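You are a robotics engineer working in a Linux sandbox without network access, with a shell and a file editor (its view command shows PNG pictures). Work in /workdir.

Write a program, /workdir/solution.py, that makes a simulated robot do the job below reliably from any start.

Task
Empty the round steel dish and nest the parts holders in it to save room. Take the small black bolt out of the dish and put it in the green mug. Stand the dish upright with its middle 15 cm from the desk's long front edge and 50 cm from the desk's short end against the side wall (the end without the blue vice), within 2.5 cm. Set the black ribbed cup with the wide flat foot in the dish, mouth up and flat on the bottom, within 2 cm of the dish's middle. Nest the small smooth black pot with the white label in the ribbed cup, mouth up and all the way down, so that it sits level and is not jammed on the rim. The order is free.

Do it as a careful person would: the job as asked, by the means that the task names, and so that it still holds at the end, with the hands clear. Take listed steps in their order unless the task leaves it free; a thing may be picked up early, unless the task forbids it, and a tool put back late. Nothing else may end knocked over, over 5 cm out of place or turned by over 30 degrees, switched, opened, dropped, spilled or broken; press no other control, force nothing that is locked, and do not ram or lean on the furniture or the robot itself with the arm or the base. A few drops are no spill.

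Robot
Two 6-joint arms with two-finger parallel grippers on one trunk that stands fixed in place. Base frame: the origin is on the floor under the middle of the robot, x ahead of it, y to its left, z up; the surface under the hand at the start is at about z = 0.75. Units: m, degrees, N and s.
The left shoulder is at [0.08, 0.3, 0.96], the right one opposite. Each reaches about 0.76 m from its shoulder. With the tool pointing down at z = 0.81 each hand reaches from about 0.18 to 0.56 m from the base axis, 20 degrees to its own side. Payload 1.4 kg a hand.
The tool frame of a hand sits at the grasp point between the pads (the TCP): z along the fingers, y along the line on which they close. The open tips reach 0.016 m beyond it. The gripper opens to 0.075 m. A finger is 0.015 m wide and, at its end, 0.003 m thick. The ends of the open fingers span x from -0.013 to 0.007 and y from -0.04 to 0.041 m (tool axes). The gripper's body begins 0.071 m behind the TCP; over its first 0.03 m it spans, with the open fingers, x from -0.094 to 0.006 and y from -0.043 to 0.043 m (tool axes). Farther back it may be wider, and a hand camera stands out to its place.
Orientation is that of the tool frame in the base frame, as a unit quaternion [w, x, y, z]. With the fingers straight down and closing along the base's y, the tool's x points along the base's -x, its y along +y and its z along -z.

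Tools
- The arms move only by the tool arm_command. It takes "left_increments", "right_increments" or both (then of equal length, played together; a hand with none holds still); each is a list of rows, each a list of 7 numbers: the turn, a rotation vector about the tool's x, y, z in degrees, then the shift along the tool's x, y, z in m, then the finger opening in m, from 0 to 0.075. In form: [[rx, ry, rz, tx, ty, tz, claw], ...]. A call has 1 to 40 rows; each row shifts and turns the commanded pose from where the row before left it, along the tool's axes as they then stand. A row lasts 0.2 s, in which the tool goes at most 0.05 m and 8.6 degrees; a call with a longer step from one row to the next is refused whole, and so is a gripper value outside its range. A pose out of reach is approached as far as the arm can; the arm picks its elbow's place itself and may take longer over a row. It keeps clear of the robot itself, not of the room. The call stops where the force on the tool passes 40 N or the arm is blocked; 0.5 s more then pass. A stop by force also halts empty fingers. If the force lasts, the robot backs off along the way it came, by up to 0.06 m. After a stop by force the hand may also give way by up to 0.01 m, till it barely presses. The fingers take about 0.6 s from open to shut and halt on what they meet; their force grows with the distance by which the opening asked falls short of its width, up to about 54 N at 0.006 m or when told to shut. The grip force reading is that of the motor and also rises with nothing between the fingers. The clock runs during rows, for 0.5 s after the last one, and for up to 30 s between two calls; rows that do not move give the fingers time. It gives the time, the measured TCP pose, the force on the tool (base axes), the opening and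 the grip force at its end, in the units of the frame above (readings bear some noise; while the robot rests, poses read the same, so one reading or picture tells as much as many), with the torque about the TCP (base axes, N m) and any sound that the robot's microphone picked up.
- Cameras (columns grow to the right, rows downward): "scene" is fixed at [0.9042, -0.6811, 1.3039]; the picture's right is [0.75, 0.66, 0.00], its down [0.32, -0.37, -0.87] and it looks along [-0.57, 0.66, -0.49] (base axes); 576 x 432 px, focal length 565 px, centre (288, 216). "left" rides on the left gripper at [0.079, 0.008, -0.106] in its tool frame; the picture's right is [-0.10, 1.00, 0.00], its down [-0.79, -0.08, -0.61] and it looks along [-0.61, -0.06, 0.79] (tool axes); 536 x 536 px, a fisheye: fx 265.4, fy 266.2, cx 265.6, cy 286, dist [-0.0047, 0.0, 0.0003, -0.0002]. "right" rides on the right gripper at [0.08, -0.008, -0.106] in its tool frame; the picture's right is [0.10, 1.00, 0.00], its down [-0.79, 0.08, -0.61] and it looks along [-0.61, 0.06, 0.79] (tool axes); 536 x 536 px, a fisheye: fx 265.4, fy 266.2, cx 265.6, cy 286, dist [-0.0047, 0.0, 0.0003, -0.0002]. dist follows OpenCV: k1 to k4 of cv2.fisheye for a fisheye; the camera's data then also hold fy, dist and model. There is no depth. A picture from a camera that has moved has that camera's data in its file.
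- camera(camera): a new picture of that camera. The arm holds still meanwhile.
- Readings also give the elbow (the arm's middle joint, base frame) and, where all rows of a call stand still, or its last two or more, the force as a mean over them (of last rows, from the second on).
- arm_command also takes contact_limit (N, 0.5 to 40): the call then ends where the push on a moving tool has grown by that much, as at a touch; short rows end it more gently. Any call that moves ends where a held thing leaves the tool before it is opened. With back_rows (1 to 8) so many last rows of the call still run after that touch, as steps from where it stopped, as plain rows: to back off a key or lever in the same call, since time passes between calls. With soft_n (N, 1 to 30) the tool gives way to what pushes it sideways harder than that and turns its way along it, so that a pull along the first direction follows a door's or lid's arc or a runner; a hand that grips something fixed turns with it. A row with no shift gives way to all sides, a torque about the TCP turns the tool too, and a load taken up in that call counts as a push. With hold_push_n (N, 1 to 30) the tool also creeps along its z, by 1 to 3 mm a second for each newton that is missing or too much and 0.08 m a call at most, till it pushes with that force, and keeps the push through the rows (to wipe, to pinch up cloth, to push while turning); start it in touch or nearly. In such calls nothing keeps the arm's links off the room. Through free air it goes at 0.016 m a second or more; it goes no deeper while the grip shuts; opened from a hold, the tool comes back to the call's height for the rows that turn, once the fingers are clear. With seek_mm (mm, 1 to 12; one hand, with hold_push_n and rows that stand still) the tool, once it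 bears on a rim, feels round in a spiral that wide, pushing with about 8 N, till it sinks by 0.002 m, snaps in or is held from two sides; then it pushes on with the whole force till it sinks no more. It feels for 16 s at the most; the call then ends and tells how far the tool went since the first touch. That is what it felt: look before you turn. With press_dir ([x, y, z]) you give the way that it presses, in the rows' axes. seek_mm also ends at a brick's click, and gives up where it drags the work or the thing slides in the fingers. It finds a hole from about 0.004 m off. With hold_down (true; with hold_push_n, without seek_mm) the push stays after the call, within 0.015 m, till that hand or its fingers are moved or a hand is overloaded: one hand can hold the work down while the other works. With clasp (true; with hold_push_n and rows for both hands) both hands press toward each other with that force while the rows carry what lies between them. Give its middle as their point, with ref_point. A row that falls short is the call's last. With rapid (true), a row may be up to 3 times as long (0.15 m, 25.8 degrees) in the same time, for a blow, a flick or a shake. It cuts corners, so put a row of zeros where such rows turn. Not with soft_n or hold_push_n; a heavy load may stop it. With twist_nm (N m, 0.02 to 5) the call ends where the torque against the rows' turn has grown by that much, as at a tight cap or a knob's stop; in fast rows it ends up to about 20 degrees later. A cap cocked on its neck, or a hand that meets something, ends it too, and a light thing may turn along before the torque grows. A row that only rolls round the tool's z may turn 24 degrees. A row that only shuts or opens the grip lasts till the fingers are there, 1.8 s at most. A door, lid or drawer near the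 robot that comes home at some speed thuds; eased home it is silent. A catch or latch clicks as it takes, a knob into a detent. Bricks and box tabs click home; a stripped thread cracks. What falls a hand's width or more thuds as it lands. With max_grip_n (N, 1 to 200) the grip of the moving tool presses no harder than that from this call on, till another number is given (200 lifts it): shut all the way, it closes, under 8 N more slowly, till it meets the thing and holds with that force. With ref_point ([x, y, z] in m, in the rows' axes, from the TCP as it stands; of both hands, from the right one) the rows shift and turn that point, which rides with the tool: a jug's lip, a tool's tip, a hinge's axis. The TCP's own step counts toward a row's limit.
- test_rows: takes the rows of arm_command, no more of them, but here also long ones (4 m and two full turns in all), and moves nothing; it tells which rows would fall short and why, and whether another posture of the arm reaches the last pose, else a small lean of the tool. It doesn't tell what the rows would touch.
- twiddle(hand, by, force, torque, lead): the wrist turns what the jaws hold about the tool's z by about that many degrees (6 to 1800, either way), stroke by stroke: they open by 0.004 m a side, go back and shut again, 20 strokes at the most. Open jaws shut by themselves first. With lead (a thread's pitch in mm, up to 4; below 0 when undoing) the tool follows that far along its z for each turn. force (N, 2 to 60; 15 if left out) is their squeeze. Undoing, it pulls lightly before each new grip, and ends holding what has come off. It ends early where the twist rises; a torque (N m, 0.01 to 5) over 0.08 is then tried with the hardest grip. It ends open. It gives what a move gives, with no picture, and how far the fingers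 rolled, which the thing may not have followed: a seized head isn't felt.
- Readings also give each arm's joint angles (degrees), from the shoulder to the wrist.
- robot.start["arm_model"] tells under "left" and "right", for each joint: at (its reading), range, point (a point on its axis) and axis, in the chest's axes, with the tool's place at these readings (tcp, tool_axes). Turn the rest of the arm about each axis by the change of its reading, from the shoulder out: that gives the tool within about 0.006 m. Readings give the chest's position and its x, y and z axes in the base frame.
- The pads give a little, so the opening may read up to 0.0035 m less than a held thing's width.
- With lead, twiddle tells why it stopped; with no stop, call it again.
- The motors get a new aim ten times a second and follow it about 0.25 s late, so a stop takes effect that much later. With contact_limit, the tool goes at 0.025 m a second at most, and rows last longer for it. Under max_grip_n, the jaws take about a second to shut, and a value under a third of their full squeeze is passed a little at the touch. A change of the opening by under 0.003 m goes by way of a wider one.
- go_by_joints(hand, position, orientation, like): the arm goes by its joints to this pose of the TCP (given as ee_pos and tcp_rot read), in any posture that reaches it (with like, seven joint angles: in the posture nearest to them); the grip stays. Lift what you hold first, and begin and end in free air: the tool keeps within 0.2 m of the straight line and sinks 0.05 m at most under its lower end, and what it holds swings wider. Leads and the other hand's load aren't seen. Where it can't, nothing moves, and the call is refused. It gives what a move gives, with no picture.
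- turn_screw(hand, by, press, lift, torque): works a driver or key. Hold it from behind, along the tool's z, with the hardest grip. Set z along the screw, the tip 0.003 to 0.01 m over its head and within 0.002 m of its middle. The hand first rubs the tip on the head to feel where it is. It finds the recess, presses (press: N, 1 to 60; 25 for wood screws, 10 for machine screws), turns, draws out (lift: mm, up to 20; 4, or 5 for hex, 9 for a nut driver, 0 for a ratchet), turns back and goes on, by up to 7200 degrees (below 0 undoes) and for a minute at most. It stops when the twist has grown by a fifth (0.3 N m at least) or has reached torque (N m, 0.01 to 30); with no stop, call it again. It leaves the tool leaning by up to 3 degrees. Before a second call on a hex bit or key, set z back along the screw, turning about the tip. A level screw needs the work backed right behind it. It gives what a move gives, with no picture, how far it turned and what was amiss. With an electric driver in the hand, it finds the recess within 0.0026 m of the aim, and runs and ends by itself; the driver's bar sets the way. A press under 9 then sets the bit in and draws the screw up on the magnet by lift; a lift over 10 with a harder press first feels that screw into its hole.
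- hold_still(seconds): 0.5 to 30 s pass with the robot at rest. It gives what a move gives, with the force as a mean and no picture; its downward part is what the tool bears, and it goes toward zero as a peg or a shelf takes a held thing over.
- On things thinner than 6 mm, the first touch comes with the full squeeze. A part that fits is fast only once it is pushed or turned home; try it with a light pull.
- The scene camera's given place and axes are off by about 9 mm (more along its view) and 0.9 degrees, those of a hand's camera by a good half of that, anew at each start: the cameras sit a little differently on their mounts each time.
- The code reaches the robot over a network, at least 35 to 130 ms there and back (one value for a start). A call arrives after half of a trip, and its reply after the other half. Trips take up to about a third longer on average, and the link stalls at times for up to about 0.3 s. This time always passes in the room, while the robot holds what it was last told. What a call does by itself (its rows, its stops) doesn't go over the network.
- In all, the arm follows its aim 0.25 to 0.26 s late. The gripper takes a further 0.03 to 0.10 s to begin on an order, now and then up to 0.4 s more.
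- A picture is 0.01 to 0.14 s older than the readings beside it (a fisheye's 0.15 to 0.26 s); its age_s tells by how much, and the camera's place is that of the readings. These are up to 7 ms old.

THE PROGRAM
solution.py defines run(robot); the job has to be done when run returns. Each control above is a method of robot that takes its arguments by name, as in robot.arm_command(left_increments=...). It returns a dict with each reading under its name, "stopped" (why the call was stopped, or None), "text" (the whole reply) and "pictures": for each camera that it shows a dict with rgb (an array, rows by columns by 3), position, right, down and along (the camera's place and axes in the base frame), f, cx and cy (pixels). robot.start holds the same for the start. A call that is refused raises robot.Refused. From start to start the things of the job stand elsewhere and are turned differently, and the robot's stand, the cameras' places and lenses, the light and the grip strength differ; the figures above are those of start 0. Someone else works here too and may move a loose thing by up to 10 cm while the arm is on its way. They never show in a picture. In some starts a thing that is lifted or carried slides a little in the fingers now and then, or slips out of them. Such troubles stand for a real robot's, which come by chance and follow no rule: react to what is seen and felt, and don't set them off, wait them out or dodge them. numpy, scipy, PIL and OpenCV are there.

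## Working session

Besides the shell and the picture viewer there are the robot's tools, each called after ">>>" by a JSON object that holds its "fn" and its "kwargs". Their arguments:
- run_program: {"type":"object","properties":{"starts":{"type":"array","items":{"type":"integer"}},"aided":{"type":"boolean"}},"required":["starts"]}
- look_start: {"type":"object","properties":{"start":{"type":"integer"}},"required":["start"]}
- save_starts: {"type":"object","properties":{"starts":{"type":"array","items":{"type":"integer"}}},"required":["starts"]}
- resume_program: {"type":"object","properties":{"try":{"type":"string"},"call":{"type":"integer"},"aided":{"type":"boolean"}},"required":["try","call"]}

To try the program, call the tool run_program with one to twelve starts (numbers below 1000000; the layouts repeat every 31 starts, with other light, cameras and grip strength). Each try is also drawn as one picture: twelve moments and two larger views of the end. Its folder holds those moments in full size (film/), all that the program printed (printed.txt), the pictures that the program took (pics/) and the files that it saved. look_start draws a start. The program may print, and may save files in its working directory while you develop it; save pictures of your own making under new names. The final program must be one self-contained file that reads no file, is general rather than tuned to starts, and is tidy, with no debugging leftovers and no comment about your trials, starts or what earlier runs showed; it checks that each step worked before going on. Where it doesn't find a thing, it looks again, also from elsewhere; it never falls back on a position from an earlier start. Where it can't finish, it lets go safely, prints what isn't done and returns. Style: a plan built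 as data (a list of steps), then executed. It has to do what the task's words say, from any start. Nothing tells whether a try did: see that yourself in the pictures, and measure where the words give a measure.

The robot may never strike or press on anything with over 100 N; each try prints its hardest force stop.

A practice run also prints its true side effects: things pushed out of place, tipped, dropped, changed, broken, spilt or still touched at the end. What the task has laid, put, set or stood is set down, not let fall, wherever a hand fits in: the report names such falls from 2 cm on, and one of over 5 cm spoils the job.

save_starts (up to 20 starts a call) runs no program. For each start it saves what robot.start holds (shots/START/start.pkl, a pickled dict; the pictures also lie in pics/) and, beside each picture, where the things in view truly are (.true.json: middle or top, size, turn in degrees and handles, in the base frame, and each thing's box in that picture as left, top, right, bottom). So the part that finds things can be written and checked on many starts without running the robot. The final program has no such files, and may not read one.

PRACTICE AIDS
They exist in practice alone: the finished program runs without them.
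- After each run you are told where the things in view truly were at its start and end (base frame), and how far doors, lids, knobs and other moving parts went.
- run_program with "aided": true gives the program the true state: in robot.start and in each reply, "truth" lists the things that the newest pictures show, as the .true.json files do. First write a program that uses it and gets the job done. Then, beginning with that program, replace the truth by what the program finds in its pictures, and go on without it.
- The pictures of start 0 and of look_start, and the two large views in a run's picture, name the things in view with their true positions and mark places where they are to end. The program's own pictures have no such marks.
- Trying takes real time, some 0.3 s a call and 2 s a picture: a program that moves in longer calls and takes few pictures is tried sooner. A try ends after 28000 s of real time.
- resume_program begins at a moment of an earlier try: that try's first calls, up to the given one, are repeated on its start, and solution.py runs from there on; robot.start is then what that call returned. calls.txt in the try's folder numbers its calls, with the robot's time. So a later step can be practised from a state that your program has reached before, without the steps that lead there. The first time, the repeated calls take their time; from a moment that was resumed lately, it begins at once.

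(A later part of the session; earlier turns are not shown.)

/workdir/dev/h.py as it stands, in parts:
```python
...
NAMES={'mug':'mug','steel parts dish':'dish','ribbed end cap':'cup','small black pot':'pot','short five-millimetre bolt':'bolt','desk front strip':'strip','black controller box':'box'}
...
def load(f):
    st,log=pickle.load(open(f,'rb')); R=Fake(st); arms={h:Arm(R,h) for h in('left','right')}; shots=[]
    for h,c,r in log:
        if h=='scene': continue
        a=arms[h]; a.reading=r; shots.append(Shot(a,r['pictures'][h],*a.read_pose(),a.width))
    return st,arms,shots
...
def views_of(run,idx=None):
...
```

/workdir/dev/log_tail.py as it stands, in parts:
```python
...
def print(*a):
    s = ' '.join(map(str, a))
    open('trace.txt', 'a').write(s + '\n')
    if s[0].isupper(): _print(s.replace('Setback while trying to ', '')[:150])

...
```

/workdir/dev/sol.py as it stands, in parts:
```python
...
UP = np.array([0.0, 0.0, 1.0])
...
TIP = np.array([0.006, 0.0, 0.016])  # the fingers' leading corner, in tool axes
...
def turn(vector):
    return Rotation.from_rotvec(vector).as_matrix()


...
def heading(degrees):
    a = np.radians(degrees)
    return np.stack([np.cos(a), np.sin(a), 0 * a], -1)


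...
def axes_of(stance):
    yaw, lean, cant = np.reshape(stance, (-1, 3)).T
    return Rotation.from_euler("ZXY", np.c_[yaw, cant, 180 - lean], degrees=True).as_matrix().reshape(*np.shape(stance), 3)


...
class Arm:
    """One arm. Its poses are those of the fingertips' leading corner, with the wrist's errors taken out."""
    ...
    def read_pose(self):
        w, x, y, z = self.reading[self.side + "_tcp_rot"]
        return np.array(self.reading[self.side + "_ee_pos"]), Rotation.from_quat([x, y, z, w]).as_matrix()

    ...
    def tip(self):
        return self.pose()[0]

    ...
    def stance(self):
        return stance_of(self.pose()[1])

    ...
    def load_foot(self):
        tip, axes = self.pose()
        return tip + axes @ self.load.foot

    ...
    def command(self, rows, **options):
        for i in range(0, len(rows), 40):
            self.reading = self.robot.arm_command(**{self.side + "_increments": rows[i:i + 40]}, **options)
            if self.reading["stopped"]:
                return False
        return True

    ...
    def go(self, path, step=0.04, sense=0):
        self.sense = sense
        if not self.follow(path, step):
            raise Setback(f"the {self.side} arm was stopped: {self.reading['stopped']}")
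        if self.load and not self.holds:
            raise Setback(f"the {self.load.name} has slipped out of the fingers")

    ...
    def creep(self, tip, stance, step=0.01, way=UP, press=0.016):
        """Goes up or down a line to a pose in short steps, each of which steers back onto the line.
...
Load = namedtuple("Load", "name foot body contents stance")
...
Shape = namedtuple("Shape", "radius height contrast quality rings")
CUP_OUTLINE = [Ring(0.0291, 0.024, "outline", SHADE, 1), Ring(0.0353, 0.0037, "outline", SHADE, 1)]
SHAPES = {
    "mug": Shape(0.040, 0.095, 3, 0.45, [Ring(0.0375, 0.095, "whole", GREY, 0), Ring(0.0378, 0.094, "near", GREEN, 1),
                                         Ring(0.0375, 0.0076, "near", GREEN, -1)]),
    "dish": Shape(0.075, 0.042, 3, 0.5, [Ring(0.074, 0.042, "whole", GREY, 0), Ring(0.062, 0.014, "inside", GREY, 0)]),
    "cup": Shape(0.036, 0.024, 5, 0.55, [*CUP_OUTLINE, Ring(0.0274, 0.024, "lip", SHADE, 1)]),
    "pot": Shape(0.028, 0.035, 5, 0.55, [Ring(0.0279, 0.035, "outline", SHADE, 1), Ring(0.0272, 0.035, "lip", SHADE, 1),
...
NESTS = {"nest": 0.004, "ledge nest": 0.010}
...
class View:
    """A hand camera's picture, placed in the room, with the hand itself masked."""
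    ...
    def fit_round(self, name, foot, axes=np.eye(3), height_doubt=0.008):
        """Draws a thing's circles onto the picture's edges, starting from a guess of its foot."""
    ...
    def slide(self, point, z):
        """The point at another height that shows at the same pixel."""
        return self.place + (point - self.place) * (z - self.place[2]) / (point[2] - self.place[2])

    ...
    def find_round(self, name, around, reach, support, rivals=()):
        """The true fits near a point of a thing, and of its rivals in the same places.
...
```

```bash
cd /workdir && cp solution.py dev/good_022.py && cat > solution.py <<'EOF'
import numpy as np
from scipy.spatial.transform import Rotation
def run(robot):
    r=robot.start; h='left'
    def show(tag,r):
        T={t['name']:t for t in r['truth'] if 'centre' in t}; p,c,d=T['small black pot'],T['ribbed end cap'],T['steel parts dish']
        print(tag,'z',round((p['centre'][2]-c['centre'][2])*1000)-9,'cupz',c['centre'][2],'yaws',p['yaw'],c['yaw'],d['yaw'],'rel',round((p['yaw']-c['yaw']+12.86)%25.714-12.86),'tilt',p['tilt'],'off',np.round((np.array(c['centre'])-d['centre'])[:2]*1000),'tcpz',round(r[h+'_ee_pos'][2]*1000,1),'F',np.round(r[h+'_wrist_force']))
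    show('start',r)
    w,x,y,z=r[h+'_tcp_rot']; ax=Rotation.from_quat([x,y,z,w]).as_matrix(); up=ax[2]
    for a in [5]*6+[-5]*6:
        r=robot.arm_command(left_increments=[[*map(float,up*a),0,0,0,0.0]],ref_point=[0.0,0.0,0.012])
        show(a,r)
EOF
```

```text
(no output)
```

>>> {"fn": "resume_program", "kwargs": {"try": "runs/021_start44", "call": 213, "aided": true}}

```text
start 44: the program ran to its end; ended at 230 s after 12 calls; force stops 0; side effects: black pot is still touched; picture: runs/023_start44/film.png
truly, at the start (base frame, m): short five-millimetre bolt middle [0.51, -0.091, 0.767], turned -90.0 degrees; mug middle [0.457, -0.239, 0.797], turned -78.0 degrees; steel parts dish middle [0.51, -0.08, 0.771], turned -90.0 degrees; desk front strip top [0.495, -0.55, 0.75], turned -90.0 degrees; ribbed end cap middle [0.557, 0.397, 0.762], turned 68.0 degrees; small black pot middle [0.449, 0.271, 0.767], turned -156.0 degrees; cross screwdriver middle [0.665, -0.5, 0.765], turned -82.0 degrees; vented controller lid middle [0.709, -0.072, 0.784], turned -61.0 degrees; black controller box middle [0.716, -0.069, 0.766], turned -69.0 degrees
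truly, at the end (base frame, m): mug middle [0.457, -0.239, 0.797], turned -78.0 degrees; steel parts dish middle [0.521, 0.099, 0.771], turned -72.0 degrees; desk front strip top [0.495, -0.55, 0.75], turned -90.0 degrees; ribbed end cap middle [0.527, 0.089, 0.776], turned 37.0 degrees; small black pot middle [0.527, 0.089, 0.789], turned -176.0 degrees; medium eight-millimetre bolt middle [0.658, 0.223, 0.755], turned -80.0 degrees; vented controller lid middle [0.709, -0.072, 0.784], turned -61.0 degrees; black controller box middle [0.716, -0.069, 0.766], turned -69.0 degrees; long six-millimetre bolt middle [0.795, 0.113, 0.754], turned 110.0 degrees; black controller box cord middle [0.817, 0.178, 0.764]; controller plug middle [0.918, 0.3, 0.88], turned -90.0 degrees; long eight-millimetre bolt middle [0.651, 0.513, 0.755], turned -100.0 degrees
start z 5 cupz 0.776 yaws -176.0 38.0 -72.0 rel -8 tilt 0 off [-2.  0.] tcpz 808.8 F [-2.  1.  5.]
5 z 5 cupz 0.776 yaws -172.0 42.0 -72.0 rel -8 tilt 1 off [ 1. -1.] tcpz 808.6 F [ 1. -1.  6.]
5 z 4 cupz 0.776 yaws -167.0 47.0 -72.0 rel -8 tilt 1 off [ 3. -1.] tcpz 808.1 F [-3.  2.  6.]
5 z 4 cupz 0.776 yaws -162.0 52.0 -72.0 rel -8 tilt 2 off [ 5. -1.] tcpz 807.8 F [-7.  4.  5.]
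5 z 4 cupz 0.776 yaws -157.0 57.0 -72.0 rel -8 tilt 2 off [6. 1.] tcpz 808.4 F [-2.  3.  4.]
5 z 4 cupz 0.776 yaws -152.0 62.0 -72.0 rel -8 tilt 2 off [7. 1.] tcpz 808.5 F [-4.  4.  4.]
5 z 4 cupz 0.776 yaws -147.0 67.0 -72.0 rel -8 tilt 2 off [8. 2.] tcpz 808.3 F [1. 1. 6.]
-5 z 4 cupz 0.776 yaws -150.0 63.0 -72.0 rel -7 tilt 2 off [8. 0.] tcpz 808.1 F [-2.  2.  5.]
-5 z 4 cupz 0.776 yaws -155.0 58.0 -72.0 rel -7 tilt 2 off [ 8. -2.] tcpz 808.3 F [ 6. -2.  4.]
-5 z 4 cupz 0.776 yaws -161.0 53.0 -72.0 rel -8 tilt 2 off [ 9. -5.] tcpz 808.3 F [ 4. -1.  5.]
-5 z 4 cupz 0.776 yaws -166.0 48.0 -72.0 rel -8 tilt 2 off [ 8. -7.] tcpz 808.5 F [-0. -1.  6.]
-5 z 4 cupz 0.776 yaws -171.0 42.0 -72.0 rel -7 tilt 2 off [ 7. -9.] tcpz 808.6 F [ 6. -5.  6.]
-5 z 4 cupz 0.776 yaws -176.0 37.0 -72.0 rel -7 tilt 2 off [  6. -10.] tcpz 808.2 F [-9.  2.  4.]
```

```bash
cd /workdir && cat > dev/x_head.py <<'EOF'
import numpy as np
from scipy.spatial.transform import Rotation
def show(tag,r,h='left'):
    T={t['name']:t for t in r['truth'] if 'centre' in t}; p,c,d=T['small black pot'],T['ribbed end cap'],T['steel parts dish']
    print(tag,'z',round((p['centre'][2]-c['centre'][2])*1000)-9,'cupz',c['centre'][2],'yaws',p['yaw'],c['yaw'],'rel',round((p['yaw']-c['yaw']+12.86)%25.714-12.86),'tilt',p['tilt'],c['tilt'],'off',np.round((np.array(c['centre'])-d['centre'])[:2]*1000),'tcpz',round(r[h+'_ee_pos'][2]*1000,1),'F',np.round(r[h+'_wrist_force']),r['stopped'] or '')
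def axes(r,h='left'):
    w,x,y,z=r[h+'_tcp_rot']; return Rotation.from_quat([x,y,z,w]).as_matrix()
EOF
cat dev/x_head.py - > solution.py <<'EOF'
def run(robot):
    r=robot.start; show('start',r); up=axes(r)[2]
    for d in [-8]*6+[12]*4:
        r=robot.arm_command(left_increments=[[0,0,0,*map(float,up*d/1000),0.0]])
        show(d,r)
EOF
```

```text
(no output)
```

>>> {"fn": "resume_program", "kwargs": {"try": "runs/021_start44", "call": 213, "aided": true}}

```text
start 44: the program ran to its end; ended at 228 s after 10 calls; force stops 0; side effects: black pot is still touched; picture: runs/024_start44/film.png
truly, at the start (base frame, m): short five-millimetre bolt middle [0.51, -0.091, 0.767], turned -90.0 degrees; mug middle [0.457, -0.239, 0.797], turned -78.0 degrees; steel parts dish middle [0.51, -0.08, 0.771], turned -90.0 degrees; desk front strip top [0.495, -0.55, 0.75], turned -90.0 degrees; ribbed end cap middle [0.557, 0.397, 0.762], turned 68.0 degrees; small black pot middle [0.449, 0.271, 0.767], turned -156.0 degrees; cross screwdriver middle [0.665, -0.5, 0.765], turned -82.0 degrees; vented controller lid middle [0.709, -0.072, 0.784], turned -61.0 degrees; black controller box middle [0.716, -0.069, 0.766], turned -69.0 degrees
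truly, at the end (base frame, m): mug middle [0.457, -0.239, 0.797], turned -78.0 degrees; steel parts dish middle [0.521, 0.099, 0.771], turned -72.0 degrees; desk front strip top [0.495, -0.55, 0.75], turned -90.0 degrees; ribbed end cap middle [0.533, 0.093, 0.776], turned 38.0 degrees; small black pot middle [0.533, 0.093, 0.789], turned -176.0 degrees; medium eight-millimetre bolt middle [0.658, 0.223, 0.755], turned -80.0 degrees; controller power button middle [0.678, -0.04, 0.768], slid to -0.0 (shut 0.0, open 0.002); vented controller lid middle [0.709, -0.072, 0.784], turned -61.0 degrees; black controller box middle [0.716, -0.069, 0.766], turned -69.0 degrees; long six-millimetre bolt middle [0.795, 0.113, 0.754], turned 110.0 degrees; black controller box cord middle [0.817, 0.178, 0.764]; controller plug middle [0.918, 0.3, 0.88], turned -90.0 degrees
truly, parts that move: controller power button slides from 0 (shut) to 2 (open) mm: -0 at the start, -0 to -0 on the way, -0 at the end
start z 5 cupz 0.776 yaws -176.0 38.0 rel -8 tilt 0 0 off [-2.  0.] tcpz 808.8 F [-2.  1.  5.] 
-8 z 4 cupz 0.776 yaws -176.0 38.0 rel -8 tilt 0 0 off [-2.  0.] tcpz 807.8 F [-3.  1. 10.] 
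-8 z 4 cupz 0.776 yaws -176.0 38.0 rel -8 tilt 0 0 off [-2.  0.] tcpz 807.4 F [-0. -1. 12.] 
-8 z 4 cupz 0.776 yaws -176.0 38.0 rel -8 tilt 0 0 off [-1.  0.] tcpz 806.9 F [ 1.  0. 16.] 
-8 z 4 cupz 0.776 yaws -176.0 38.0 rel -8 tilt 0 0 off [-1.  0.] tcpz 806.6 F [-2.  2. 17.] 
-8 z 4 cupz 0.776 yaws -176.0 38.0 rel -8 tilt 0 0 off [11. -5.] tcpz 805.7 F [-3.  1. 19.] 
-8 z 4 cupz 0.776 yaws -176.0 38.0 rel -8 tilt 0 0 off [12. -6.] tcpz 805.3 F [-4.  2. 21.] 
12 z 4 cupz 0.776 yaws -176.0 38.0 rel -8 tilt 0 0 off [12. -6.] tcpz 805.9 F [-4.  1. 17.] 
12 z 4 cupz 0.776 yaws -176.0 38.0 rel -8 tilt 0 0 off [12. -6.] tcpz 806.5 F [-3.  1. 12.] 
12 z 4 cupz 0.776 yaws -176.0 38.0 rel -8 tilt 0 0 off [12. -6.] tcpz 807.2 F [-2.  1.  8.] 
12 z 4 cupz 0.776 yaws -176.0 38.0 rel -8 tilt 0 0 off [12. -6.] tcpz 807.8 F [-3.  1.  4.]
```

```bash
cd /workdir && cat >> dev/x_head.py <<'EOF'
import pickle, types
def rig(robot, run, call):
    st,_=pickle.load(open('/workdir/'+run+'/log.pkl','rb')); r=pickle.load(open('/workdir/'+run+'/calls.pkl','rb'))[call-1][2]
    arm=Arm(types.SimpleNamespace(start=st),r['side']); arm.robot,arm.reading=robot,robot.start; arm.wrist_error,arm.camera_place=r['cal']
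    n,pts,foot=r['load']; arm.load=Load(n,foot,pts-foot,[],arm.stance); arm.opening=0.0; arm.sense=-1
    return arm
EOF
cat dev/sol.py dev/x_head.py - > solution.py <<'EOF'
def run(robot):
    arm=rig(robot,'runs/021_start44',213); show('start',arm.reading); st=arm.stance; foot=arm.load_foot()
    for k in range(1,8):
        arm.creep(foot+UP*0.009-axes_of(st)@arm.load.foot,st,step=0.006); show('  up',arm.reading)
        st=st+[4.3,0,0]; tip=foot-axes_of(st)@arm.load.foot
        arm.go([(tip+UP*(arm.tip[2]-tip[2]),st)],sense=1); show('  turn',arm.reading)
        arm.creep(tip-UP*0.02,st,step=0.004,press=0.011); show('DOWN %.1f yaw %.1f'%((arm.load_foot()[2]-foot[2])*1000,arm.stance[0]),arm.reading)
EOF
```

```text
(no output)
```

>>> {"fn": "resume_program", "kwargs": {"try": "runs/021_start44", "call": 213, "aided": true}}

```text
start 44: the program ran to its end; ended at 317 s after 125 calls; force stops 0; side effects: black pot is still touched; picture: runs/025_start44/film.png
truly, at the start (base frame, m): short five-millimetre bolt middle [0.51, -0.091, 0.767], turned -90.0 degrees; mug middle [0.457, -0.239, 0.797], turned -78.0 degrees; steel parts dish middle [0.51, -0.08, 0.771], turned -90.0 degrees; desk front strip top [0.495, -0.55, 0.75], turned -90.0 degrees; ribbed end cap middle [0.557, 0.397, 0.762], turned 68.0 degrees; small black pot middle [0.449, 0.271, 0.767], turned -156.0 degrees; cross screwdriver middle [0.665, -0.5, 0.765], turned -82.0 degrees; vented controller lid middle [0.709, -0.072, 0.784], turned -61.0 degrees; black controller box middle [0.716, -0.069, 0.766], turned -69.0 degrees
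truly, at the end (base frame, m): mug middle [0.457, -0.239, 0.797], turned -78.0 degrees; steel parts dish middle [0.521, 0.099, 0.771], turned -72.0 degrees; desk front strip top [0.495, -0.55, 0.75], turned -90.0 degrees; ribbed end cap middle [0.52, 0.098, 0.776], turned 58.0 degrees; small black pot middle [0.52, 0.098, 0.786], turned -146.0 degrees; medium eight-millimetre bolt middle [0.658, 0.223, 0.755], turned -80.0 degrees; controller power button middle [0.678, -0.04, 0.768], slid to -0.0 (shut 0.0, open 0.002); vented controller lid middle [0.709, -0.072, 0.784], turned -61.0 degrees; black controller box middle [0.716, -0.069, 0.766], turned -69.0 degrees; long six-millimetre bolt middle [0.795, 0.113, 0.754], turned 110.0 degrees; black controller box cord middle [0.817, 0.178, 0.764]; controller plug middle [0.918, 0.3, 0.88], turned -90.0 degrees
truly, parts that move: controller power button slides from 0 (shut) to 2 (open) mm: -0 at the start, -0 to -0 on the way, -0 at the end
start z 5 cupz 0.776 yaws -176.0 38.0 rel -8 tilt 0 0 off [-2.  0.] tcpz 808.8 F [-2.  1.  5.] 
  up z 5 cupz 0.782 yaws -176.0 38.0 rel -8 tilt 1 0 off [-4.  0.] tcpz 816.8 F [ 9. -4. -3.] 
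  turn z 5 cupz 0.784 yaws -172.0 42.0 rel -8 tilt 0 0 off [-1.  1.] tcpz 818.3 F [ 4. -1. -1.] 
DOWN 0.8 yaw -15.8 z 4 cupz 0.776 yaws -172.0 41.0 rel -7 tilt 1 0 off [0. 1.] tcpz 809.5 F [ 4. -2.  3.] 
  up z 5 cupz 0.783 yaws -172.0 41.0 rel -7 tilt 0 0 off [-2.  0.] tcpz 817.4 F [ 3. -2. -2.] 
  turn z 5 cupz 0.784 yaws -167.0 46.0 rel -7 tilt 0 1 off [-1.  2.] tcpz 819.1 F [ 8. -4. -2.] 
DOWN -0.7 yaw -11.3 z 3 cupz 0.776 yaws -167.0 44.0 rel -5 tilt 1 0 off [-1.  0.] tcpz 808.0 F [ 4. -1.  3.] 
  up z 3 cupz 0.784 yaws -168.0 43.0 rel -5 tilt 1 1 off [-3.  0.] tcpz 817.0 F [ 8. -4. -1.] 
  turn z 3 cupz 0.785 yaws -163.0 47.0 rel -4 tilt 0 0 off [-2.  1.] tcpz 817.8 F [10. -4. -2.] 
DOWN -2.5 yaw -6.9 z 1 cupz 0.776 yaws -163.0 45.0 rel -2 tilt 1 0 off [1. 0.] tcpz 806.2 F [ 4. -2.  3.] 
  up z 13 cupz 0.776 yaws -163.0 43.0 rel 0 tilt 0 0 off [-2.  2.] tcpz 818.3 F [ 3. -2. -1.] 
  turn z 13 cupz 0.776 yaws -160.0 44.0 rel 2 tilt 1 0 off [-3.  2.] tcpz 818.1 F [ 1.  0. -1.] 
DOWN -3.6 yaw -2.8 z 1 cupz 0.776 yaws -159.0 45.0 rel 2 tilt 1 0 off [-1.  0.] tcpz 805.2 F [1. 0. 2.] 
  up z 13 cupz 0.776 yaws -159.0 46.0 rel 1 tilt 1 0 off [-4.  1.] tcpz 818.9 F [ 2. -1. -3.] 
  turn z 16 cupz 0.776 yaws -155.0 46.0 rel 5 tilt 0 0 off [-4.  1.] tcpz 821.4 F [ 1. -0. -1.] 
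DOWN -3.4 yaw 1.3 z 1 cupz 0.776 yaws -155.0 50.0 rel 1 tilt 1 0 off [-2.  1.] tcpz 805.4 F [ 4. -1.  2.] 
  up z 14 cupz 0.776 yaws -154.0 51.0 rel 1 tilt 1 0 off [-4.  1.] tcpz 819.3 F [ 0. -1. -0.] 
  turn z 14 cupz 0.776 yaws -151.0 51.0 rel 4 tilt 0 0 off [-4.  1.] tcpz 819.3 F [-1.  0. -3.] 
DOWN -3.0 yaw 5.8 z 1 cupz 0.776 yaws -150.0 53.0 rel 3 tilt 1 0 off [-1.  0.] tcpz 805.8 F [3. 0. 3.] 
  up z 14 cupz 0.776 yaws -150.0 55.0 rel 1 tilt 1 0 off [-3.  1.] tcpz 820.1 F [ 0.  0. -3.] 
  turn z 16 cupz 0.776 yaws -146.0 55.0 rel 5 tilt 0 0 off [-3.  1.] tcpz 821.0 F [-1.  1. -1.] 
DOWN -3.0 yaw 10.0 z 1 cupz 0.776 yaws -146.0 58.0 rel 2 tilt 1 0 off [-1. -1.] tcpz 805.7 F [ 8. -4.  4.]
```

```bash
cd /workdir && python3 - <<'EOF'
import pickle
for run in ('019_start29','019_start32','019_start30','019_start27','019_start26','019_start25'):
    C=pickle.load(open('runs/'+run+'/calls.pkl','rb'))
    i=[i for i,(n,k,r) in enumerate(C) if 'release' in r['where'] and 'set_down' in r['where'] and 'grip' in r['where']][-1]
    print(run,'last call before release (1-based):',i,C[i-1][2]['where'][-20:],C[i-1][2]['side'],C[i-1][2]['load'][0],len(C[i-1][2]['load']))
EOF
cat dev/sol.py dev/x_head.py - > solution.py <<'EOF'
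def run(robot):
    arm=rig(robot,'runs/019_start29',CALL); show('start',arm.reading); z0=arm.tip[2]
    up=arm.read_pose()[1][2]
    def rows(*ds): return [[0,0,0,*map(float,up*d/1000),0.0] for d in ds]
    for k in range(10):
        arm.command(rows(12,12)); u=arm.tip[2]-z0; T={t['name']:t for t in arm.reading['truth'] if 'centre' in t}; cz=T['ribbed end cap']['centre'][2]
        arm.command(rows(-12,-12)); show('up %.0f cup %.3f down %.1f'%(u*1000,cz,(arm.tip[2]-z0)*1000),arm.reading)
EOF
```

```text
019_start29 last call before release (1-based): 209 /feel_into_cup/creep left pot 3
019_start32 last call before release (1-based): 214 /feel_into_cup/creep left pot 3
019_start30 last call before release (1-based): 204 /feel_into_cup/creep left pot 3
019_start27 last call before release (1-based): 272 /feel_into_cup/creep left pot 3
019_start26 last call before release (1-based): 209 /feel_into_cup/creep left pot 3
019_start25 last call before release (1-based): 237 /feel_into_cup/creep left pot 3
```

```bash
cd /workdir && sed -i 's/CALL/209/' solution.py
```

```text
(no output)
```

>>> {"fn": "resume_program", "kwargs": {"try": "runs/019_start29", "call": 209, "aided": true}}

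```text
start 29: the program ran to its end; ended at 245 s after 20 calls; force stops 0; side effects: black pot is still touched; picture: runs/026_start29/film.png
truly, at the start (base frame, m): short five-millimetre bolt middle [0.46, -0.041, 0.767], turned -90.0 degrees; mug middle [0.4, -0.264, 0.797], turned -74.0 degrees; steel parts dish middle [0.46, -0.03, 0.771], turned -90.0 degrees; desk front strip top [0.445, -0.5, 0.75], turned -90.0 degrees; ribbed end cap middle [0.391, 0.402, 0.762], turned -31.0 degrees; small black pot middle [0.414, 0.308, 0.767], turned -81.0 degrees; cross screwdriver middle [0.615, -0.45, 0.765], turned -82.0 degrees; yellow bolt middle [0.615, -0.59, 0.768], turned -78.0 degrees; yellow nut middle [0.615, -0.59, 0.764], turned -78.0 degrees; vented controller lid middle [0.659, -0.022, 0.784], turned -61.0 degrees; black controller box middle [0.666, -0.019, 0.766], turned -69.0 degrees; medium spanner middle [0.73, -0.52, 0.754], turned -28.0 degrees; big silver bolt middle [0.65, -0.65, 0.771], turned -78.0 degrees; big silver nut middle [0.65, -0.65, 0.765], turned -78.0 degrees; medium eight-millimetre bolt middle [0.608, 0.273, 0.755], turned -80.0 degrees
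truly, at the end (base frame, m): mug middle [0.4, -0.264, 0.797], turned -74.0 degrees; steel parts dish middle [0.471, 0.155, 0.771], turned -68.0 degrees; desk front strip top [0.445, -0.5, 0.75], turned -90.0 degrees; ribbed end cap middle [0.471, 0.157, 0.776], turned -61.0 degrees; small black pot middle [0.471, 0.157, 0.79], turned -100.0 degrees; medium eight-millimetre bolt middle [0.608, 0.273, 0.755], turned -80.0 degrees; vented controller lid middle [0.659, -0.022, 0.784], turned -61.0 degrees; black controller box middle [0.666, -0.019, 0.766], turned -69.0 degrees; long six-millimetre bolt middle [0.745, 0.163, 0.754], turned 110.0 degrees; black controller box cord middle [0.767, 0.228, 0.764]; long eight-millimetre bolt middle [0.601, 0.563, 0.755], turned -100.0 degrees; controller plug middle [0.868, 0.35, 0.88], turned -90.0 degrees
start z 5 cupz 0.776 yaws -100.0 -61.0 rel 12 tilt 1 0 off [-2.  2.] tcpz 811.2 F [-6.  2.  3.] 
up 6 cup 0.780 down 0.2 z 5 cupz 0.776 yaws -100.0 -61.0 rel 12 tilt 1 0 off [0. 2.] tcpz 811.4 F [1. 0. 3.] 
up 4 cup 0.779 down 0.1 z 5 cupz 0.776 yaws -100.0 -61.0 rel 12 tilt 1 0 off [-1.  2.] tcpz 811.3 F [-2.  0.  4.] 
up 4 cup 0.779 down 0.2 z 5 cupz 0.776 yaws -100.0 -61.0 rel 12 tilt 1 0 off [1. 2.] tcpz 811.4 F [0. 0. 4.] 
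up 4 cup 0.779 down 0.2 z 5 cupz 0.776 yaws -100.0 -61.0 rel 12 tilt 1 0 off [0. 2.] tcpz 811.4 F [-1.  0.  3.] 
up 5 cup 0.780 down 0.2 z 5 cupz 0.776 yaws -100.0 -61.0 rel 12 tilt 1 0 off [-1.  2.] tcpz 811.4 F [-2.  1.  4.] 
up 5 cup 0.779 down 0.3 z 5 cupz 0.776 yaws -100.0 -61.0 rel 12 tilt 1 0 off [-1.  2.] tcpz 811.5 F [ 3. -1.  3.] 
up 5 cup 0.780 down -0.1 z 5 cupz 0.776 yaws -100.0 -61.0 rel 12 tilt 1 0 off [0. 2.] tcpz 811.1 F [0. 0. 5.] 
up 4 cup 0.779 down 0.1 z 5 cupz 0.776 yaws -100.0 -61.0 rel 12 tilt 1 0 off [-1.  2.] tcpz 811.3 F [1. 1. 4.] 
up 6 cup 0.780 down 0.2 z 5 cupz 0.776 yaws -100.0 -61.0 rel 12 tilt 1 0 off [-1.  2.] tcpz 811.4 F [ 3. -1.  3.] 
up 5 cup 0.780 down 0.4 z 5 cupz 0.776 yaws -100.0 -61.0 rel 12 tilt 1 0 off [0. 2.] tcpz 811.6 F [-0.  1.  2.]
```

```bash
cd /workdir && cat dev/sol.py dev/x_head.py - > solution.py <<'EOF'
def run(robot):
    arm=rig(robot,'runs/019_start29',209); show('start',arm.reading)
    ref=[float(v) for v in arm.load.foot+TIP]
    def play(tag,steps):
        ax=arm.read_pose()[1]; rows=[]
        for w,d in steps:
            w=np.array(w,float); rows.append([*map(float,w@ax),*map(float,np.array(d)/1000@ax),0.0]); ax=turn(np.radians(w))@ax
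        arm.command(rows,ref_point=ref); show(tag,arm.reading)
    Z=(0,0,0)
    play('up',[(Z,(0,0,12))]*2); arm.reading=robot.hold_still(seconds=20); show('hang',arm.reading); play('down',[(Z,(0,0,-12))]*2)
    for s in (1,-1):
        play('twist taps',([((0,0,0),(0,0,12))]*2+[((0,0,-3*s),(0,0,0))]*2+[((0,0,3*s),(0,0,-12))]*2+[((0,0,0),Z)]*2)*4)
    for amp in (3,6):
        for k in range(2):
            play(f'rock {amp}',([((amp/2,0,0),Z)]*2+[((-amp/2,0,0),Z)]*4+[((amp/2,0,0),Z)]*2)*4)
    for amp in (4,7):
        a=np.radians(np.arange(0,1081,30)); t=np.c_[np.cos(a),np.sin(a),0*a]*amp; t=np.vstack([0*t[0],t,0*t[0]])
        for k in range(2): play(f'wobble {amp}',[(w,Z) for w in np.diff(t,axis=0)])
EOF
```

```text
(no output)
```

>>> {"fn": "resume_program", "kwargs": {"try": "runs/019_start29", "call": 209, "aided": true}}

```text
start 29: the program ran to its end; ended at 322 s after 13 calls; force stops 0; side effects: black pot is still touched; picture: runs/027_start29/film.png
truly, at the start (base frame, m): short five-millimetre bolt middle [0.46, -0.041, 0.767], turned -90.0 degrees; mug middle [0.4, -0.264, 0.797], turned -74.0 degrees; steel parts dish middle [0.46, -0.03, 0.771], turned -90.0 degrees; desk front strip top [0.445, -0.5, 0.75], turned -90.0 degrees; ribbed end cap middle [0.391, 0.402, 0.762], turned -31.0 degrees; small black pot middle [0.414, 0.308, 0.767], turned -81.0 degrees; cross screwdriver middle [0.615, -0.45, 0.765], turned -82.0 degrees; yellow bolt middle [0.615, -0.59, 0.768], turned -78.0 degrees; yellow nut middle [0.615, -0.59, 0.764], turned -78.0 degrees; vented controller lid middle [0.659, -0.022, 0.784], turned -61.0 degrees; black controller box middle [0.666, -0.019, 0.766], turned -69.0 degrees; medium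 spanner middle [0.73, -0.52, 0.754], turned -28.0 degrees; big silver bolt middle [0.65, -0.65, 0.771], turned -78.0 degrees; big silver nut middle [0.65, -0.65, 0.765], turned -78.0 degrees; medium eight-millimetre bolt middle [0.608, 0.273, 0.755], turned -80.0 degrees
truly, at the end (base frame, m): mug middle [0.4, -0.264, 0.797], turned -74.0 degrees; steel parts dish middle [0.471, 0.155, 0.771], turned -68.0 degrees; desk front strip top [0.445, -0.5, 0.75], turned -90.0 degrees; ribbed end cap middle [0.47, 0.153, 0.776], turned -69.0 degrees; small black pot middle [0.47, 0.154, 0.786], turned -120.0 degrees; medium eight-millimetre bolt middle [0.608, 0.273, 0.755], turned -80.0 degrees; vented controller lid middle [0.659, -0.022, 0.784], turned -61.0 degrees; black controller box middle [0.666, -0.019, 0.766], turned -69.0 degrees; long six-millimetre bolt middle [0.745, 0.163, 0.754], turned 110.0 degrees; black controller box cord middle [0.767, 0.228, 0.764]; controller plug middle [0.868, 0.35, 0.88], turned -90.0 degrees
start z 5 cupz 0.776 yaws -100.0 -61.0 rel 12 tilt 1 0 off [-2.  2.] tcpz 811.2 F [-6.  2.  3.] 
up z 5 cupz 0.78 yaws -100.0 -61.0 rel 12 tilt 3 2 off [-9.  5.] tcpz 816.2 F [-0.  0. -3.] 
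hang z 11 cupz 0.776 yaws -100.0 -61.0 rel 12 tilt 2 0 off [-8.  5.] tcpz 817.9 F [ 0.  0. -2.] 
down z 6 cupz 0.776 yaws -100.0 -60.0 rel 11 tilt 1 0 off [0. 2.] tcpz 811.6 F [ 3. -1.  4.] 
twist taps z 5 cupz 0.776 yaws -101.0 -60.0 rel 10 tilt 1 0 off [-1.  1.] tcpz 811.2 F [ 2. -0.  4.] 
twist taps z 5 cupz 0.776 yaws -100.0 -59.0 rel 10 tilt 1 0 off [0. 2.] tcpz 811.0 F [ 3. -0.  3.] 
rock 3 z 5 cupz 0.776 yaws -100.0 -57.0 rel 8 tilt 0 0 off [1. 1.] tcpz 810.7 F [-3.  2.  1.] 
rock 3 z 4 cupz 0.776 yaws -100.0 -55.0 rel 6 tilt 0 0 off [1. 2.] tcpz 809.6 F [-4.  2.  2.] 
rock 6 z 0 cupz 0.776 yaws -100.0 -48.0 rel -1 tilt 1 0 off [-1.  5.] tcpz 806.5 F [-5.  2.  1.] 
rock 6 z 0 cupz 0.776 yaws -100.0 -48.0 rel -1 tilt 1 0 off [-1.  5.] tcpz 806.7 F [3. 2. 1.] 
wobble 4 z 1 cupz 0.776 yaws -103.0 -51.0 rel -1 tilt 1 0 off [-2. -1.] tcpz 807.1 F [ 7. -2.  2.] 
wobble 4 z 1 cupz 0.776 yaws -105.0 -54.0 rel 0 tilt 2 0 off [-2. -1.] tcpz 807.0 F [ 3. -1.  2.] 
wobble 7 z 0 cupz 0.776 yaws -113.0 -61.0 rel -1 tilt 1 0 off [-1. -2.] tcpz 806.6 F [ 0. -1.  3.] 
wobble 7 z 1 cupz 0.776 yaws -120.0 -69.0 rel 0 tilt 1 0 off [-1. -2.] tcpz 807.0 F [ 7. -4.  2.]
```

```bash
cd /workdir && cat >> dev/x_head.py <<'EOF'
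def state(r):
    T={t['name']:t for t in r['truth'] if 'centre' in t}; p,c,d=T['small black pot'],T['ribbed end cap'],T['steel parts dish']
    return round((p['centre'][2]-c['centre'][2])*1000)-9, round((p['yaw']-c['yaw']+12.86)%25.714-12.86), np.round((np.array(c['centre'])-d['centre'])[:2]*1000).astype(int).tolist(), p['tilt']
def trials(robot,arm,variants):
    st=arm.stance*[1,1,0]; foot=arm.load_foot(); sign=1
    def play(steps):
        ax=arm.read_pose()[1]; rows=[]
        for w in steps:
            rows.append([*map(float,w@ax),0,0,0,0.0]); ax=turn(np.radians(w))@ax
        arm.command(rows,ref_point=[float(v) for v in arm.load.foot+TIP])
    for name,off,amp,n in variants:
        if abs(state(arm.reading)[1])<11:
            arm.creep(foot+UP*0.009-axes_of(st)@arm.load.foot,st,step=0.006)
            if state(arm.reading)[0]<6: arm.reading=robot.hold_still(seconds=20)
            for _ in range(2):
                st=st+[(sign*12.86-state(arm.reading)[1]+12.86*(1-sign*0.3))%25.714-12.86*(1-sign*0.3),0,0]; tip=foot-axes_of(st)@arm.load.foot
                arm.go([(tip+UP*(arm.tip[2]-tip[2]),st)],sense=1)
            sign=-sign
            arm.creep(tip-UP*0.02,st,step=0.004,press=0.011)
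        s0=state(arm.reading); z0=arm.tip[2]; out=[]; u=heading(st[0]+off)*amp/n
        for k in range(7):
            play(([u]*n+[-u]*2*n+[u]*n)*2); s=state(arm.reading); out.append('%d/%d(%.1f)'%(s[0],s[1],(arm.tip[2]-z0)*1000))
        print(name,amp,n,s0,' '.join(out),s[2:],'Fz',round(arm.reading[arm.side+'_wrist_force'][2]),'w%.1f'%(arm.width*1000))
EOF
cat dev/sol.py dev/x_head.py - > solution.py <<'EOF'
def run(robot):
    arm=rig(robot,'runs/019_start29',209)
    trials(robot,arm,[('cant',0,6,2),('cant',0,4,2),('cant',0,8,2),('cant',0,6,1),('lean',90,6,2),('diag',45,6,2),('cant',0,6,2),('lean',90,4,2),('cant',0,8,3)])
EOF
```

```text
(no output)
```

>>> {"fn": "resume_program", "kwargs": {"try": "runs/019_start29", "call": 209, "aided": true}}

```text
start 29: the program ran to its end; ended at 499 s after 79 calls; force stops 0; side effects: black pot is still touched; picture: runs/028_start29/film.png
truly, at the start (base frame, m): short five-millimetre bolt middle [0.46, -0.041, 0.767], turned -90.0 degrees; mug middle [0.4, -0.264, 0.797], turned -74.0 degrees; steel parts dish middle [0.46, -0.03, 0.771], turned -90.0 degrees; desk front strip top [0.445, -0.5, 0.75], turned -90.0 degrees; ribbed end cap middle [0.391, 0.402, 0.762], turned -31.0 degrees; small black pot middle [0.414, 0.308, 0.767], turned -81.0 degrees; cross screwdriver middle [0.615, -0.45, 0.765], turned -82.0 degrees; yellow bolt middle [0.615, -0.59, 0.768], turned -78.0 degrees; yellow nut middle [0.615, -0.59, 0.764], turned -78.0 degrees; vented controller lid middle [0.659, -0.022, 0.784], turned -61.0 degrees; black controller box middle [0.666, -0.019, 0.766], turned -69.0 degrees; medium spanner middle [0.73, -0.52, 0.754], turned -28.0 degrees; big silver bolt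 middle [0.65, -0.65, 0.771], turned -78.0 degrees; big silver nut middle [0.65, -0.65, 0.765], turned -78.0 degrees; medium eight-millimetre bolt middle [0.608, 0.273, 0.755], turned -80.0 degrees
truly, at the end (base frame, m): mug middle [0.4, -0.264, 0.797], turned -74.0 degrees; steel parts dish middle [0.472, 0.155, 0.771], turned -69.0 degrees; desk front strip top [0.445, -0.5, 0.75], turned -90.0 degrees; ribbed end cap middle [0.471, 0.159, 0.776], turned -60.0 degrees; small black pot middle [0.471, 0.158, 0.79], turned -96.0 degrees; medium eight-millimetre bolt middle [0.608, 0.273, 0.755], turned -80.0 degrees; vented controller lid middle [0.659, -0.022, 0.784], turned -61.0 degrees; black controller box middle [0.666, -0.019, 0.766], turned -69.0 degrees; long six-millimetre bolt middle [0.745, 0.163, 0.754], turned 110.0 degrees; black controller box cord middle [0.767, 0.228, 0.764]; controller plug middle [0.868, 0.35, 0.88], turned -90.0 degrees
cant 6 2 (5, 12, [-2, 2], 1) 6/12(1.5) 6/12(0.4) 6/12(0.5) 5/12(-0.0) 6/12(0.7) 6/12(0.6) 6/12(1.3) ([0, 3], 0) Fz 2 w54.4
cant 4 2 (6, 12, [0, 3], 0) 5/12(-0.3) 6/12(-0.9) 5/12(-1.1) 5/12(-1.3) 5/12(-1.0) 5/12(-1.3) 5/12(-0.8) ([-1, 1], 0) Fz 2 w54.4
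cant 8 2 (5, 12, [-1, 1], 0) 5/12(-0.3) 5/12(-0.2) 5/11(-0.3) 5/11(-0.4) 5/11(-0.2) 5/11(-0.2) 5/11(-0.1) ([-1, 2], 0) Fz 3 w54.4
cant 6 1 (5, 11, [-1, 2], 0) 5/11(-0.0) 5/11(-0.1) 5/11(-0.4) 5/11(0.4) 6/11(-0.2) 5/11(-0.6) 6/11(-0.1) ([-1, 4], 1) Fz 2 w54.4
lean 6 2 (6, 11, [-1, 4], 1) 5/11(-0.5) 5/11(-0.3) 5/11(-0.4) 5/11(-0.5) 5/11(-0.8) 5/10(-0.9) 5/10(-0.4) ([1, 2], 1) Fz 2 w54.4
diag 6 2 (5, -12, [-4, 1], 2) 5/-12(-0.1) 5/-12(0.1) 5/-12(-0.2) 5/-12(-0.0) 5/-12(0.1) 5/-12(-0.0) 5/-12(0.1) ([1, 2], 1) Fz 2 w54.3
cant 6 2 (5, -12, [1, 2], 1) 5/-12(0.1) 5/-11(0.3) 5/-12(0.4) 6/-12(0.3) 6/-11(0.4) 6/-12(0.7) 5/-12(0.6) ([0, 3], 2) Fz 4 w54.3
lean 4 2 (5, -12, [0, 3], 2) 5/-12(-0.4) 5/-11(-0.6) 5/-11(-0.7) 5/-11(-0.6) 5/-11(-0.9) 5/-11(-1.0) 5/-11(-0.8) ([1, 2], 2) Fz 3 w54.3
cant 8 3 (5, -11, [1, 2], 2) 5/-11(0.7) 5/-11(0.6) 5/-10(0.5) 5/-10(0.3) 5/-10(0.3) 5/-10(0.3) 5/-10(0.5) ([-1, 4], 2) Fz 3 w54.3
```

```bash
cd /workdir && cp dev/good_022.py solution.py && cat dev/h.py | head -40; cat dev/t24.py | head -30
```

```text
import sys,pickle,json,glob,time; sys.path.insert(0,'/workdir/dev')
from sol import *
np.set_printoptions(precision=1,suppress=True,linewidth=220)
NAMES={'mug':'mug','steel parts dish':'dish','ribbed end cap':'cup','small black pot':'pot','short five-millimetre bolt':'bolt','desk front strip':'strip','black controller box':'box'}
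def truth(n):
    T={}
    for f in glob.glob(f'/workdir/shots/{n%31}/pics/*.true.json')+glob.glob(f'/workdir/shots/{n%31+31}/pics/*.true.json'):
        for t in json.load(open(f))['things']:
            if t['name'] in NAMES: T[NAMES[t['name']]]=t
    P={k:np.array([*t['centre'][:2],t['foot_top_z'][0]]) for k,t in T.items() if 'centre' in t}
    if 'mug' in T:
        h=np.array(T['mug']['handles'][0])-P['mug']; h[2]=0; P['mug']=P['mug']-0.019*unit(h); P['handle']=unit(h)
    a=T['dish']['yaw']+90; P['inward']=heading(a); P['goal']=P['dish']+0.01*heading(a)+0.18*heading(a+90); P['boltyaw']=T['bolt']['yaw'] if 'bolt' in T else None
    return P
class Fake:
    def __init__(s,start): s.start=start
def load(f):
    st,log=pickle.load(open(f,'rb')); R=Fake(st); arms={h:Arm(R,h) for h in('left','right')}; shots=[]
    for h,c,r in log:
        if h=='scene': continue
        a=arms[h]; a.reading=r; shots.append(Shot(a,r['pictures'][h],*a.read_pose(),a.width))
    return st,arms,shots
def overlay(v,name,foot,half,size=380,img=None,axes=np.eye(3),g=0.6):
    sh=SHAPES[name]; u=v.project(foot+UP*sh.height/2); k=size/(2*half)
    M=np.array([[k,0,size/2-k*u[0]],[0,k,size/2-k*u[1]]])
    src=(255*(v.rgb[:,:,::-1]/255)**g).astype('u1') if img is None else cv2.cvtColor(img.clip(0,255).astype('u1'),cv2.COLOR_GRAY2BGR)
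    im=cv2.warpAffine(src,M,(size,size),flags=cv2.INTER_CUBIC)
    m=cv2.warpAffine(v.mask,M,(size,size)); im[m<.5]=im[m<.5]*0.8+np.array([0,0,40])
    for q in v.ring_points(sh.rings,foot,axes)[1]@M[:,:2].T+M[:,2]: cv2.circle(im,(int(round(q[0])),int(round(q[1]))),1,(0,0,255) if name=='mug' else (0,255,0),-1)
    return im
def montage(ims,cols,f='dev/m1.png'):
    ims=list(ims)
    while len(ims)%cols: ims.append(ims[0]*0)
    cv2.imwrite(f,np.vstack([np.hstack(ims[i:i+cols]) for i in range(0,len(ims),cols)]))
def quick(f,n):
    st,arms,shots=load(f); T=truth(n)
    for h,a in arms.items():
        S=[s for s in shots if s.arm is a and s.opening>0.07]; calibrate_mount(a,S); y=calibrate_wrist(a,S[:6])
        a.wrist_error[2]+=np.radians(wrap((np.degrees(y)-bearing(T['inward']))*4)/4)
    return arms,shots,T
# zoomed nest/cup fit with per-point backing (green good, red bad)
from h import *
ims=[]
for a in sys.argv[1:]:
    run,i,*nm=a.split(':'); i=int(i); v=views_of('runs/'+run,[i])[i]; names=nm or NESTS; c=v.T['pot' if nm==['pot'] else 'cup']
    f=max((v.fit_round(k,c+d) for k in names for d in box_corners(*[np.arange(-.009,.01,.009)]*3)),key=merit); sh=SHAPES[f.name]
    pts,uv,normal,kinds,seen=v.ring_points(sh.rings,f.foot,np.eye(3)); shift,st=edges_near(v.layers,uv-normal*BLEED,normal,*kinds.T[1:],2)
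    back=st**2/(st**2+sh.contrast**2)*np.exp(-.5*(shift/(0.5+0.1/np.linalg.norm(f.foot-v.place)))**2)
    size,half=500,75; u=v.project(f.foot+UP*sh.height/2); k=size/(2*half); M=np.array([[k,0,size/2-k*u[0]],[0,k,size/2-k*u[1]]])
    im=cv2.warpAffine((255*(v.rgb[:,:,::-1]/255)**.5).astype('u1'),M,(size,size),flags=cv2.INTER_CUBIC)
    for q,b in zip(uv@M[:,:2].T+M[:,2],back): cv2.circle(im,(int(round(q[0])),int(round(q[1]))),2,(0,int(255*b),int(255*(1-b))),-1)
    print(a,f.name,'q%.2f'%f.quality,[(int((kinds[:,0]==n).sum()),round(float(back[kinds[:,0]==n].mean()),2)) for n in range(len(sh.rings)) if (kinds[:,0]==n).any()]); ims.append(im)
montage(ims,3)
```

```bash
cd /workdir && sed -n 41,70p dev/h.py; cat > dev/t34.py <<'EOF'
# seat estimate in the confirm pictures
from h import *
import sol,os
cache='dev/seat_views.pkl'
if not os.path.exists(cache):
    D=[]
    for run in sorted(glob.glob('runs/01[789]_*')+glob.glob('runs/02[01]_*')):
        st,log=pickle.load(open(run+'/log.pkl','rb'))
        idx=[i for i,(h,c,r) in enumerate(log) if 'set_down' in r['where'] and not r['load']]
        i=idx[-1]; v=views_of(run,[i])[i]; T={NAMES.get(t['name']):t for t in log[i][2]['truth'] if 'centre' in t}
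        if T['pot']['tilt']>3: continue
        v.shot=v.shot._replace(arm=None); D.append((run[5:],v,log[i][2]['things']['cup'],round((T['pot']['centre'][2]-T['cup']['centre'][2])*1000)-9))
    pickle.dump(D,open(cache,'wb'))
D=pickle.load(open(cache,'rb')); seats=np.arange(0,14,1.0); out=[]
for s in seats:
    mouth=[r._replace(z=r.z+s/1000) for r in SHAPES['pot'].rings[:2]]; SHAPES[s]=Shape(0.036,mouth[0].z,5,0.5,mouth+CUP_OUTLINE)
for name,v,c,z in D:
    f0=max(v.find_round('nest',c,0.02,lambda *_:c[2],NESTS),key=merit,default=None)
    if f0 is None: print(name,'none'); continue
    q=np.array([max(v.fit_round(s,v.slide(f0.foot,f0.foot[2]+dz)).quality for dz in (-.004,0,.004)) for s in seats])
    out.append((z,seats[gaussian_filter1d(q,1).argmax()],q.max(),q.max()-q.min()))
out=np.array(out)
for z in range(7):
    o=out[out[:,0]==z]
    if len(o): print(z,o[:,1].astype(int),np.round(o[:,2]*100).astype(int),np.round(o[:,3]*100).astype(int))
EOF
python3 dev/t34.py
```

```text
COL=[(0,0,255),(0,160,0),(255,0,0),(0,160,200),(200,0,200),(200,160,0),(0,0,0),(120,120,120)]*3
def plot(curves,w=600,h=190):
    im=np.full((h,w,3),255,'u1')
    if not curves: return im
    lo=min(c.min() for _,c in curves);hi=max(c.max() for _,c in curves)
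    for k in range(13): cv2.line(im,(k*w//12,0),(k*w//12,h),(225,225,225) if k!=6 else (120,120,120),1)
    for i,c in curves: cv2.polylines(im,[np.c_[np.linspace(0,w,len(c)),h-5-(c-lo)/(hi-lo)*(h-10)].astype('i4')],False,COL[i],1,cv2.LINE_AA)
    cv2.putText(im,'%.0f..%.0f'%(lo,hi),(3,14),0,.5,(0,0,0),1); cv2.rectangle(im,(0,0),(w-1,h-1),(0,0,0)); return im
def views_of(run,idx=None):
    st,log=pickle.load(open(run+'/log.pkl','rb')); out={}
    last={h:r['cal'] for h,c,r in log}
    for i,(h,c,r) in enumerate(log):
        if idx is not None and i not in idx: continue
        a=Arm(Fake(st),h); a.reading=r; a.wrist_error,a.camera_place=last[h] if 'survey' in r['where'] else r['cal']
        v=View(Shot(a,r['pictures'][h],*a.read_pose(),a.width)); v.r=r; v.arm=a; v.load=r['load']; v.bare=v.mask.copy()
        if r['load']: tip,ax=a.pose(); v.hide(tip+(r['load'][1]@ax.T if len(r['load'][1])!=48 else ax@r['load'][2]+hull_of(r['load'][0])))
        v.T={NAMES[t['name']]:np.array([*t['centre'][:2],t['foot_top_z'][0]]) for t in r.get('truth',[]) if t['name'] in NAMES and 'centre' in t}
        v.tilt={NAMES[t['name']]:t.get('tilt') for t in r.get('truth',[]) if t['name'] in NAMES}
        out[i]=v
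    return out
0 [2 4 4 4 3 3 4 4 3 3 4] [73 68 71 69 66 71 68 76 72 74 79] [13 17 13 16 11 16 11 22 33 22 19]
1 [6 3 4 4] [70 73 71 67] [11 15 18 12]
2 [5 5 5 6 4] [76 69 73 66 75] [13 15 14 10 11]
3 [6 7 6 7 6 6] [68 66 70 74 67 64] [11 11 32 11 16  4]
4 [5 8 9 5 8] [71 69 66 71 70] [11 12 13  9 13]
5 [8 7 6 8 9 6 8 8 7 8 7 8] [64 73 71 72 67 73 73 75 72 65 78 78] [16 10 12  7 13 11 15 13 12 12 12 15]
6 [7] [73] [10]
```

```bash
cd /workdir && cat >> dev/x_head.py <<'EOF'
def trials2(robot,arm,variants):
    st=arm.stance*[1,1,0]; foot=arm.load_foot(); shots=[]
    def snap(tag):
        v=View(arm.snap()); v.shot=v.shot._replace(arm=None); shots.append((tag,v,arm.load_foot(),state(arm.reading)))
    def play(steps):
        ax=arm.read_pose()[1]; rows=[]
        for w in steps:
            rows.append([*map(float,w@ax),0,0,0,0.0]); ax=turn(np.radians(w))@ax
        arm.command(rows,ref_point=[float(v) for v in arm.load.foot+TIP])
    for name,off,amp,n,delta in variants:
        snap('down'); za=state(arm.reading)[0]
        arm.creep(foot+UP*0.008-axes_of(st)@arm.load.foot,st,step=0.006); t=0; snap('up')
        while state(arm.reading)[0]<8 and t<40: arm.reading=robot.hold_still(seconds=2); t+=2
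        for _ in range(2):
            st=st+[(delta-state(arm.reading)[1]+12.86)%25.714-12.86,0,0]; tip=foot-axes_of(st)@arm.load.foot
            arm.go([(tip+UP*(arm.tip[2]-tip[2]),st)],sense=1)
        d=state(arm.reading)[1]
        arm.creep(tip-UP*0.02,st,step=0.004,press=0.011); snap('down')
        s0=state(arm.reading); z0=arm.tip[2]; out=[]; u=heading(st[0]+off)*amp/n
        for k in range(4 if amp else 0):
            play(([u]*n+[-u]*2*n+[u]*n)*2); s=state(arm.reading); out.append('%d/%d(%.1f)'%(s[0],s[1],(arm.tip[2]-z0)*1000))
        print('z',za,'hung',t,'|',name,amp,'set',d,'->%d/%d'%s0[:2],' '.join(out),state(arm.reading)[2:],'Fz',round(arm.reading[arm.side+'_wrist_force'][2]))
    pickle.dump([(t,dict(v.__dict__,shot=tuple(v.shot)),f,s) for t,v,f,s in shots],open('held.pkl','wb'))
EOF
cat dev/sol.py dev/x_head.py - > solution.py <<'EOF'
def run(robot):
    arm=rig(robot,'runs/019_start29',209)
    trials2(robot,arm,[('none',0,0,2,4),('none',0,0,2,-6),('none',0,0,2,8),('none',0,0,2,-11),('cant',0,6,2,7),('lean',90,6,2,-7),('cant',0,3,2,-7),('lean',90,3,2,7),('diag',45,6,2,7),('cant',0,6,2,-9),('lean',90,6,2,9),('none',0,0,2,3)])
EOF
```

```text
(no output)
```

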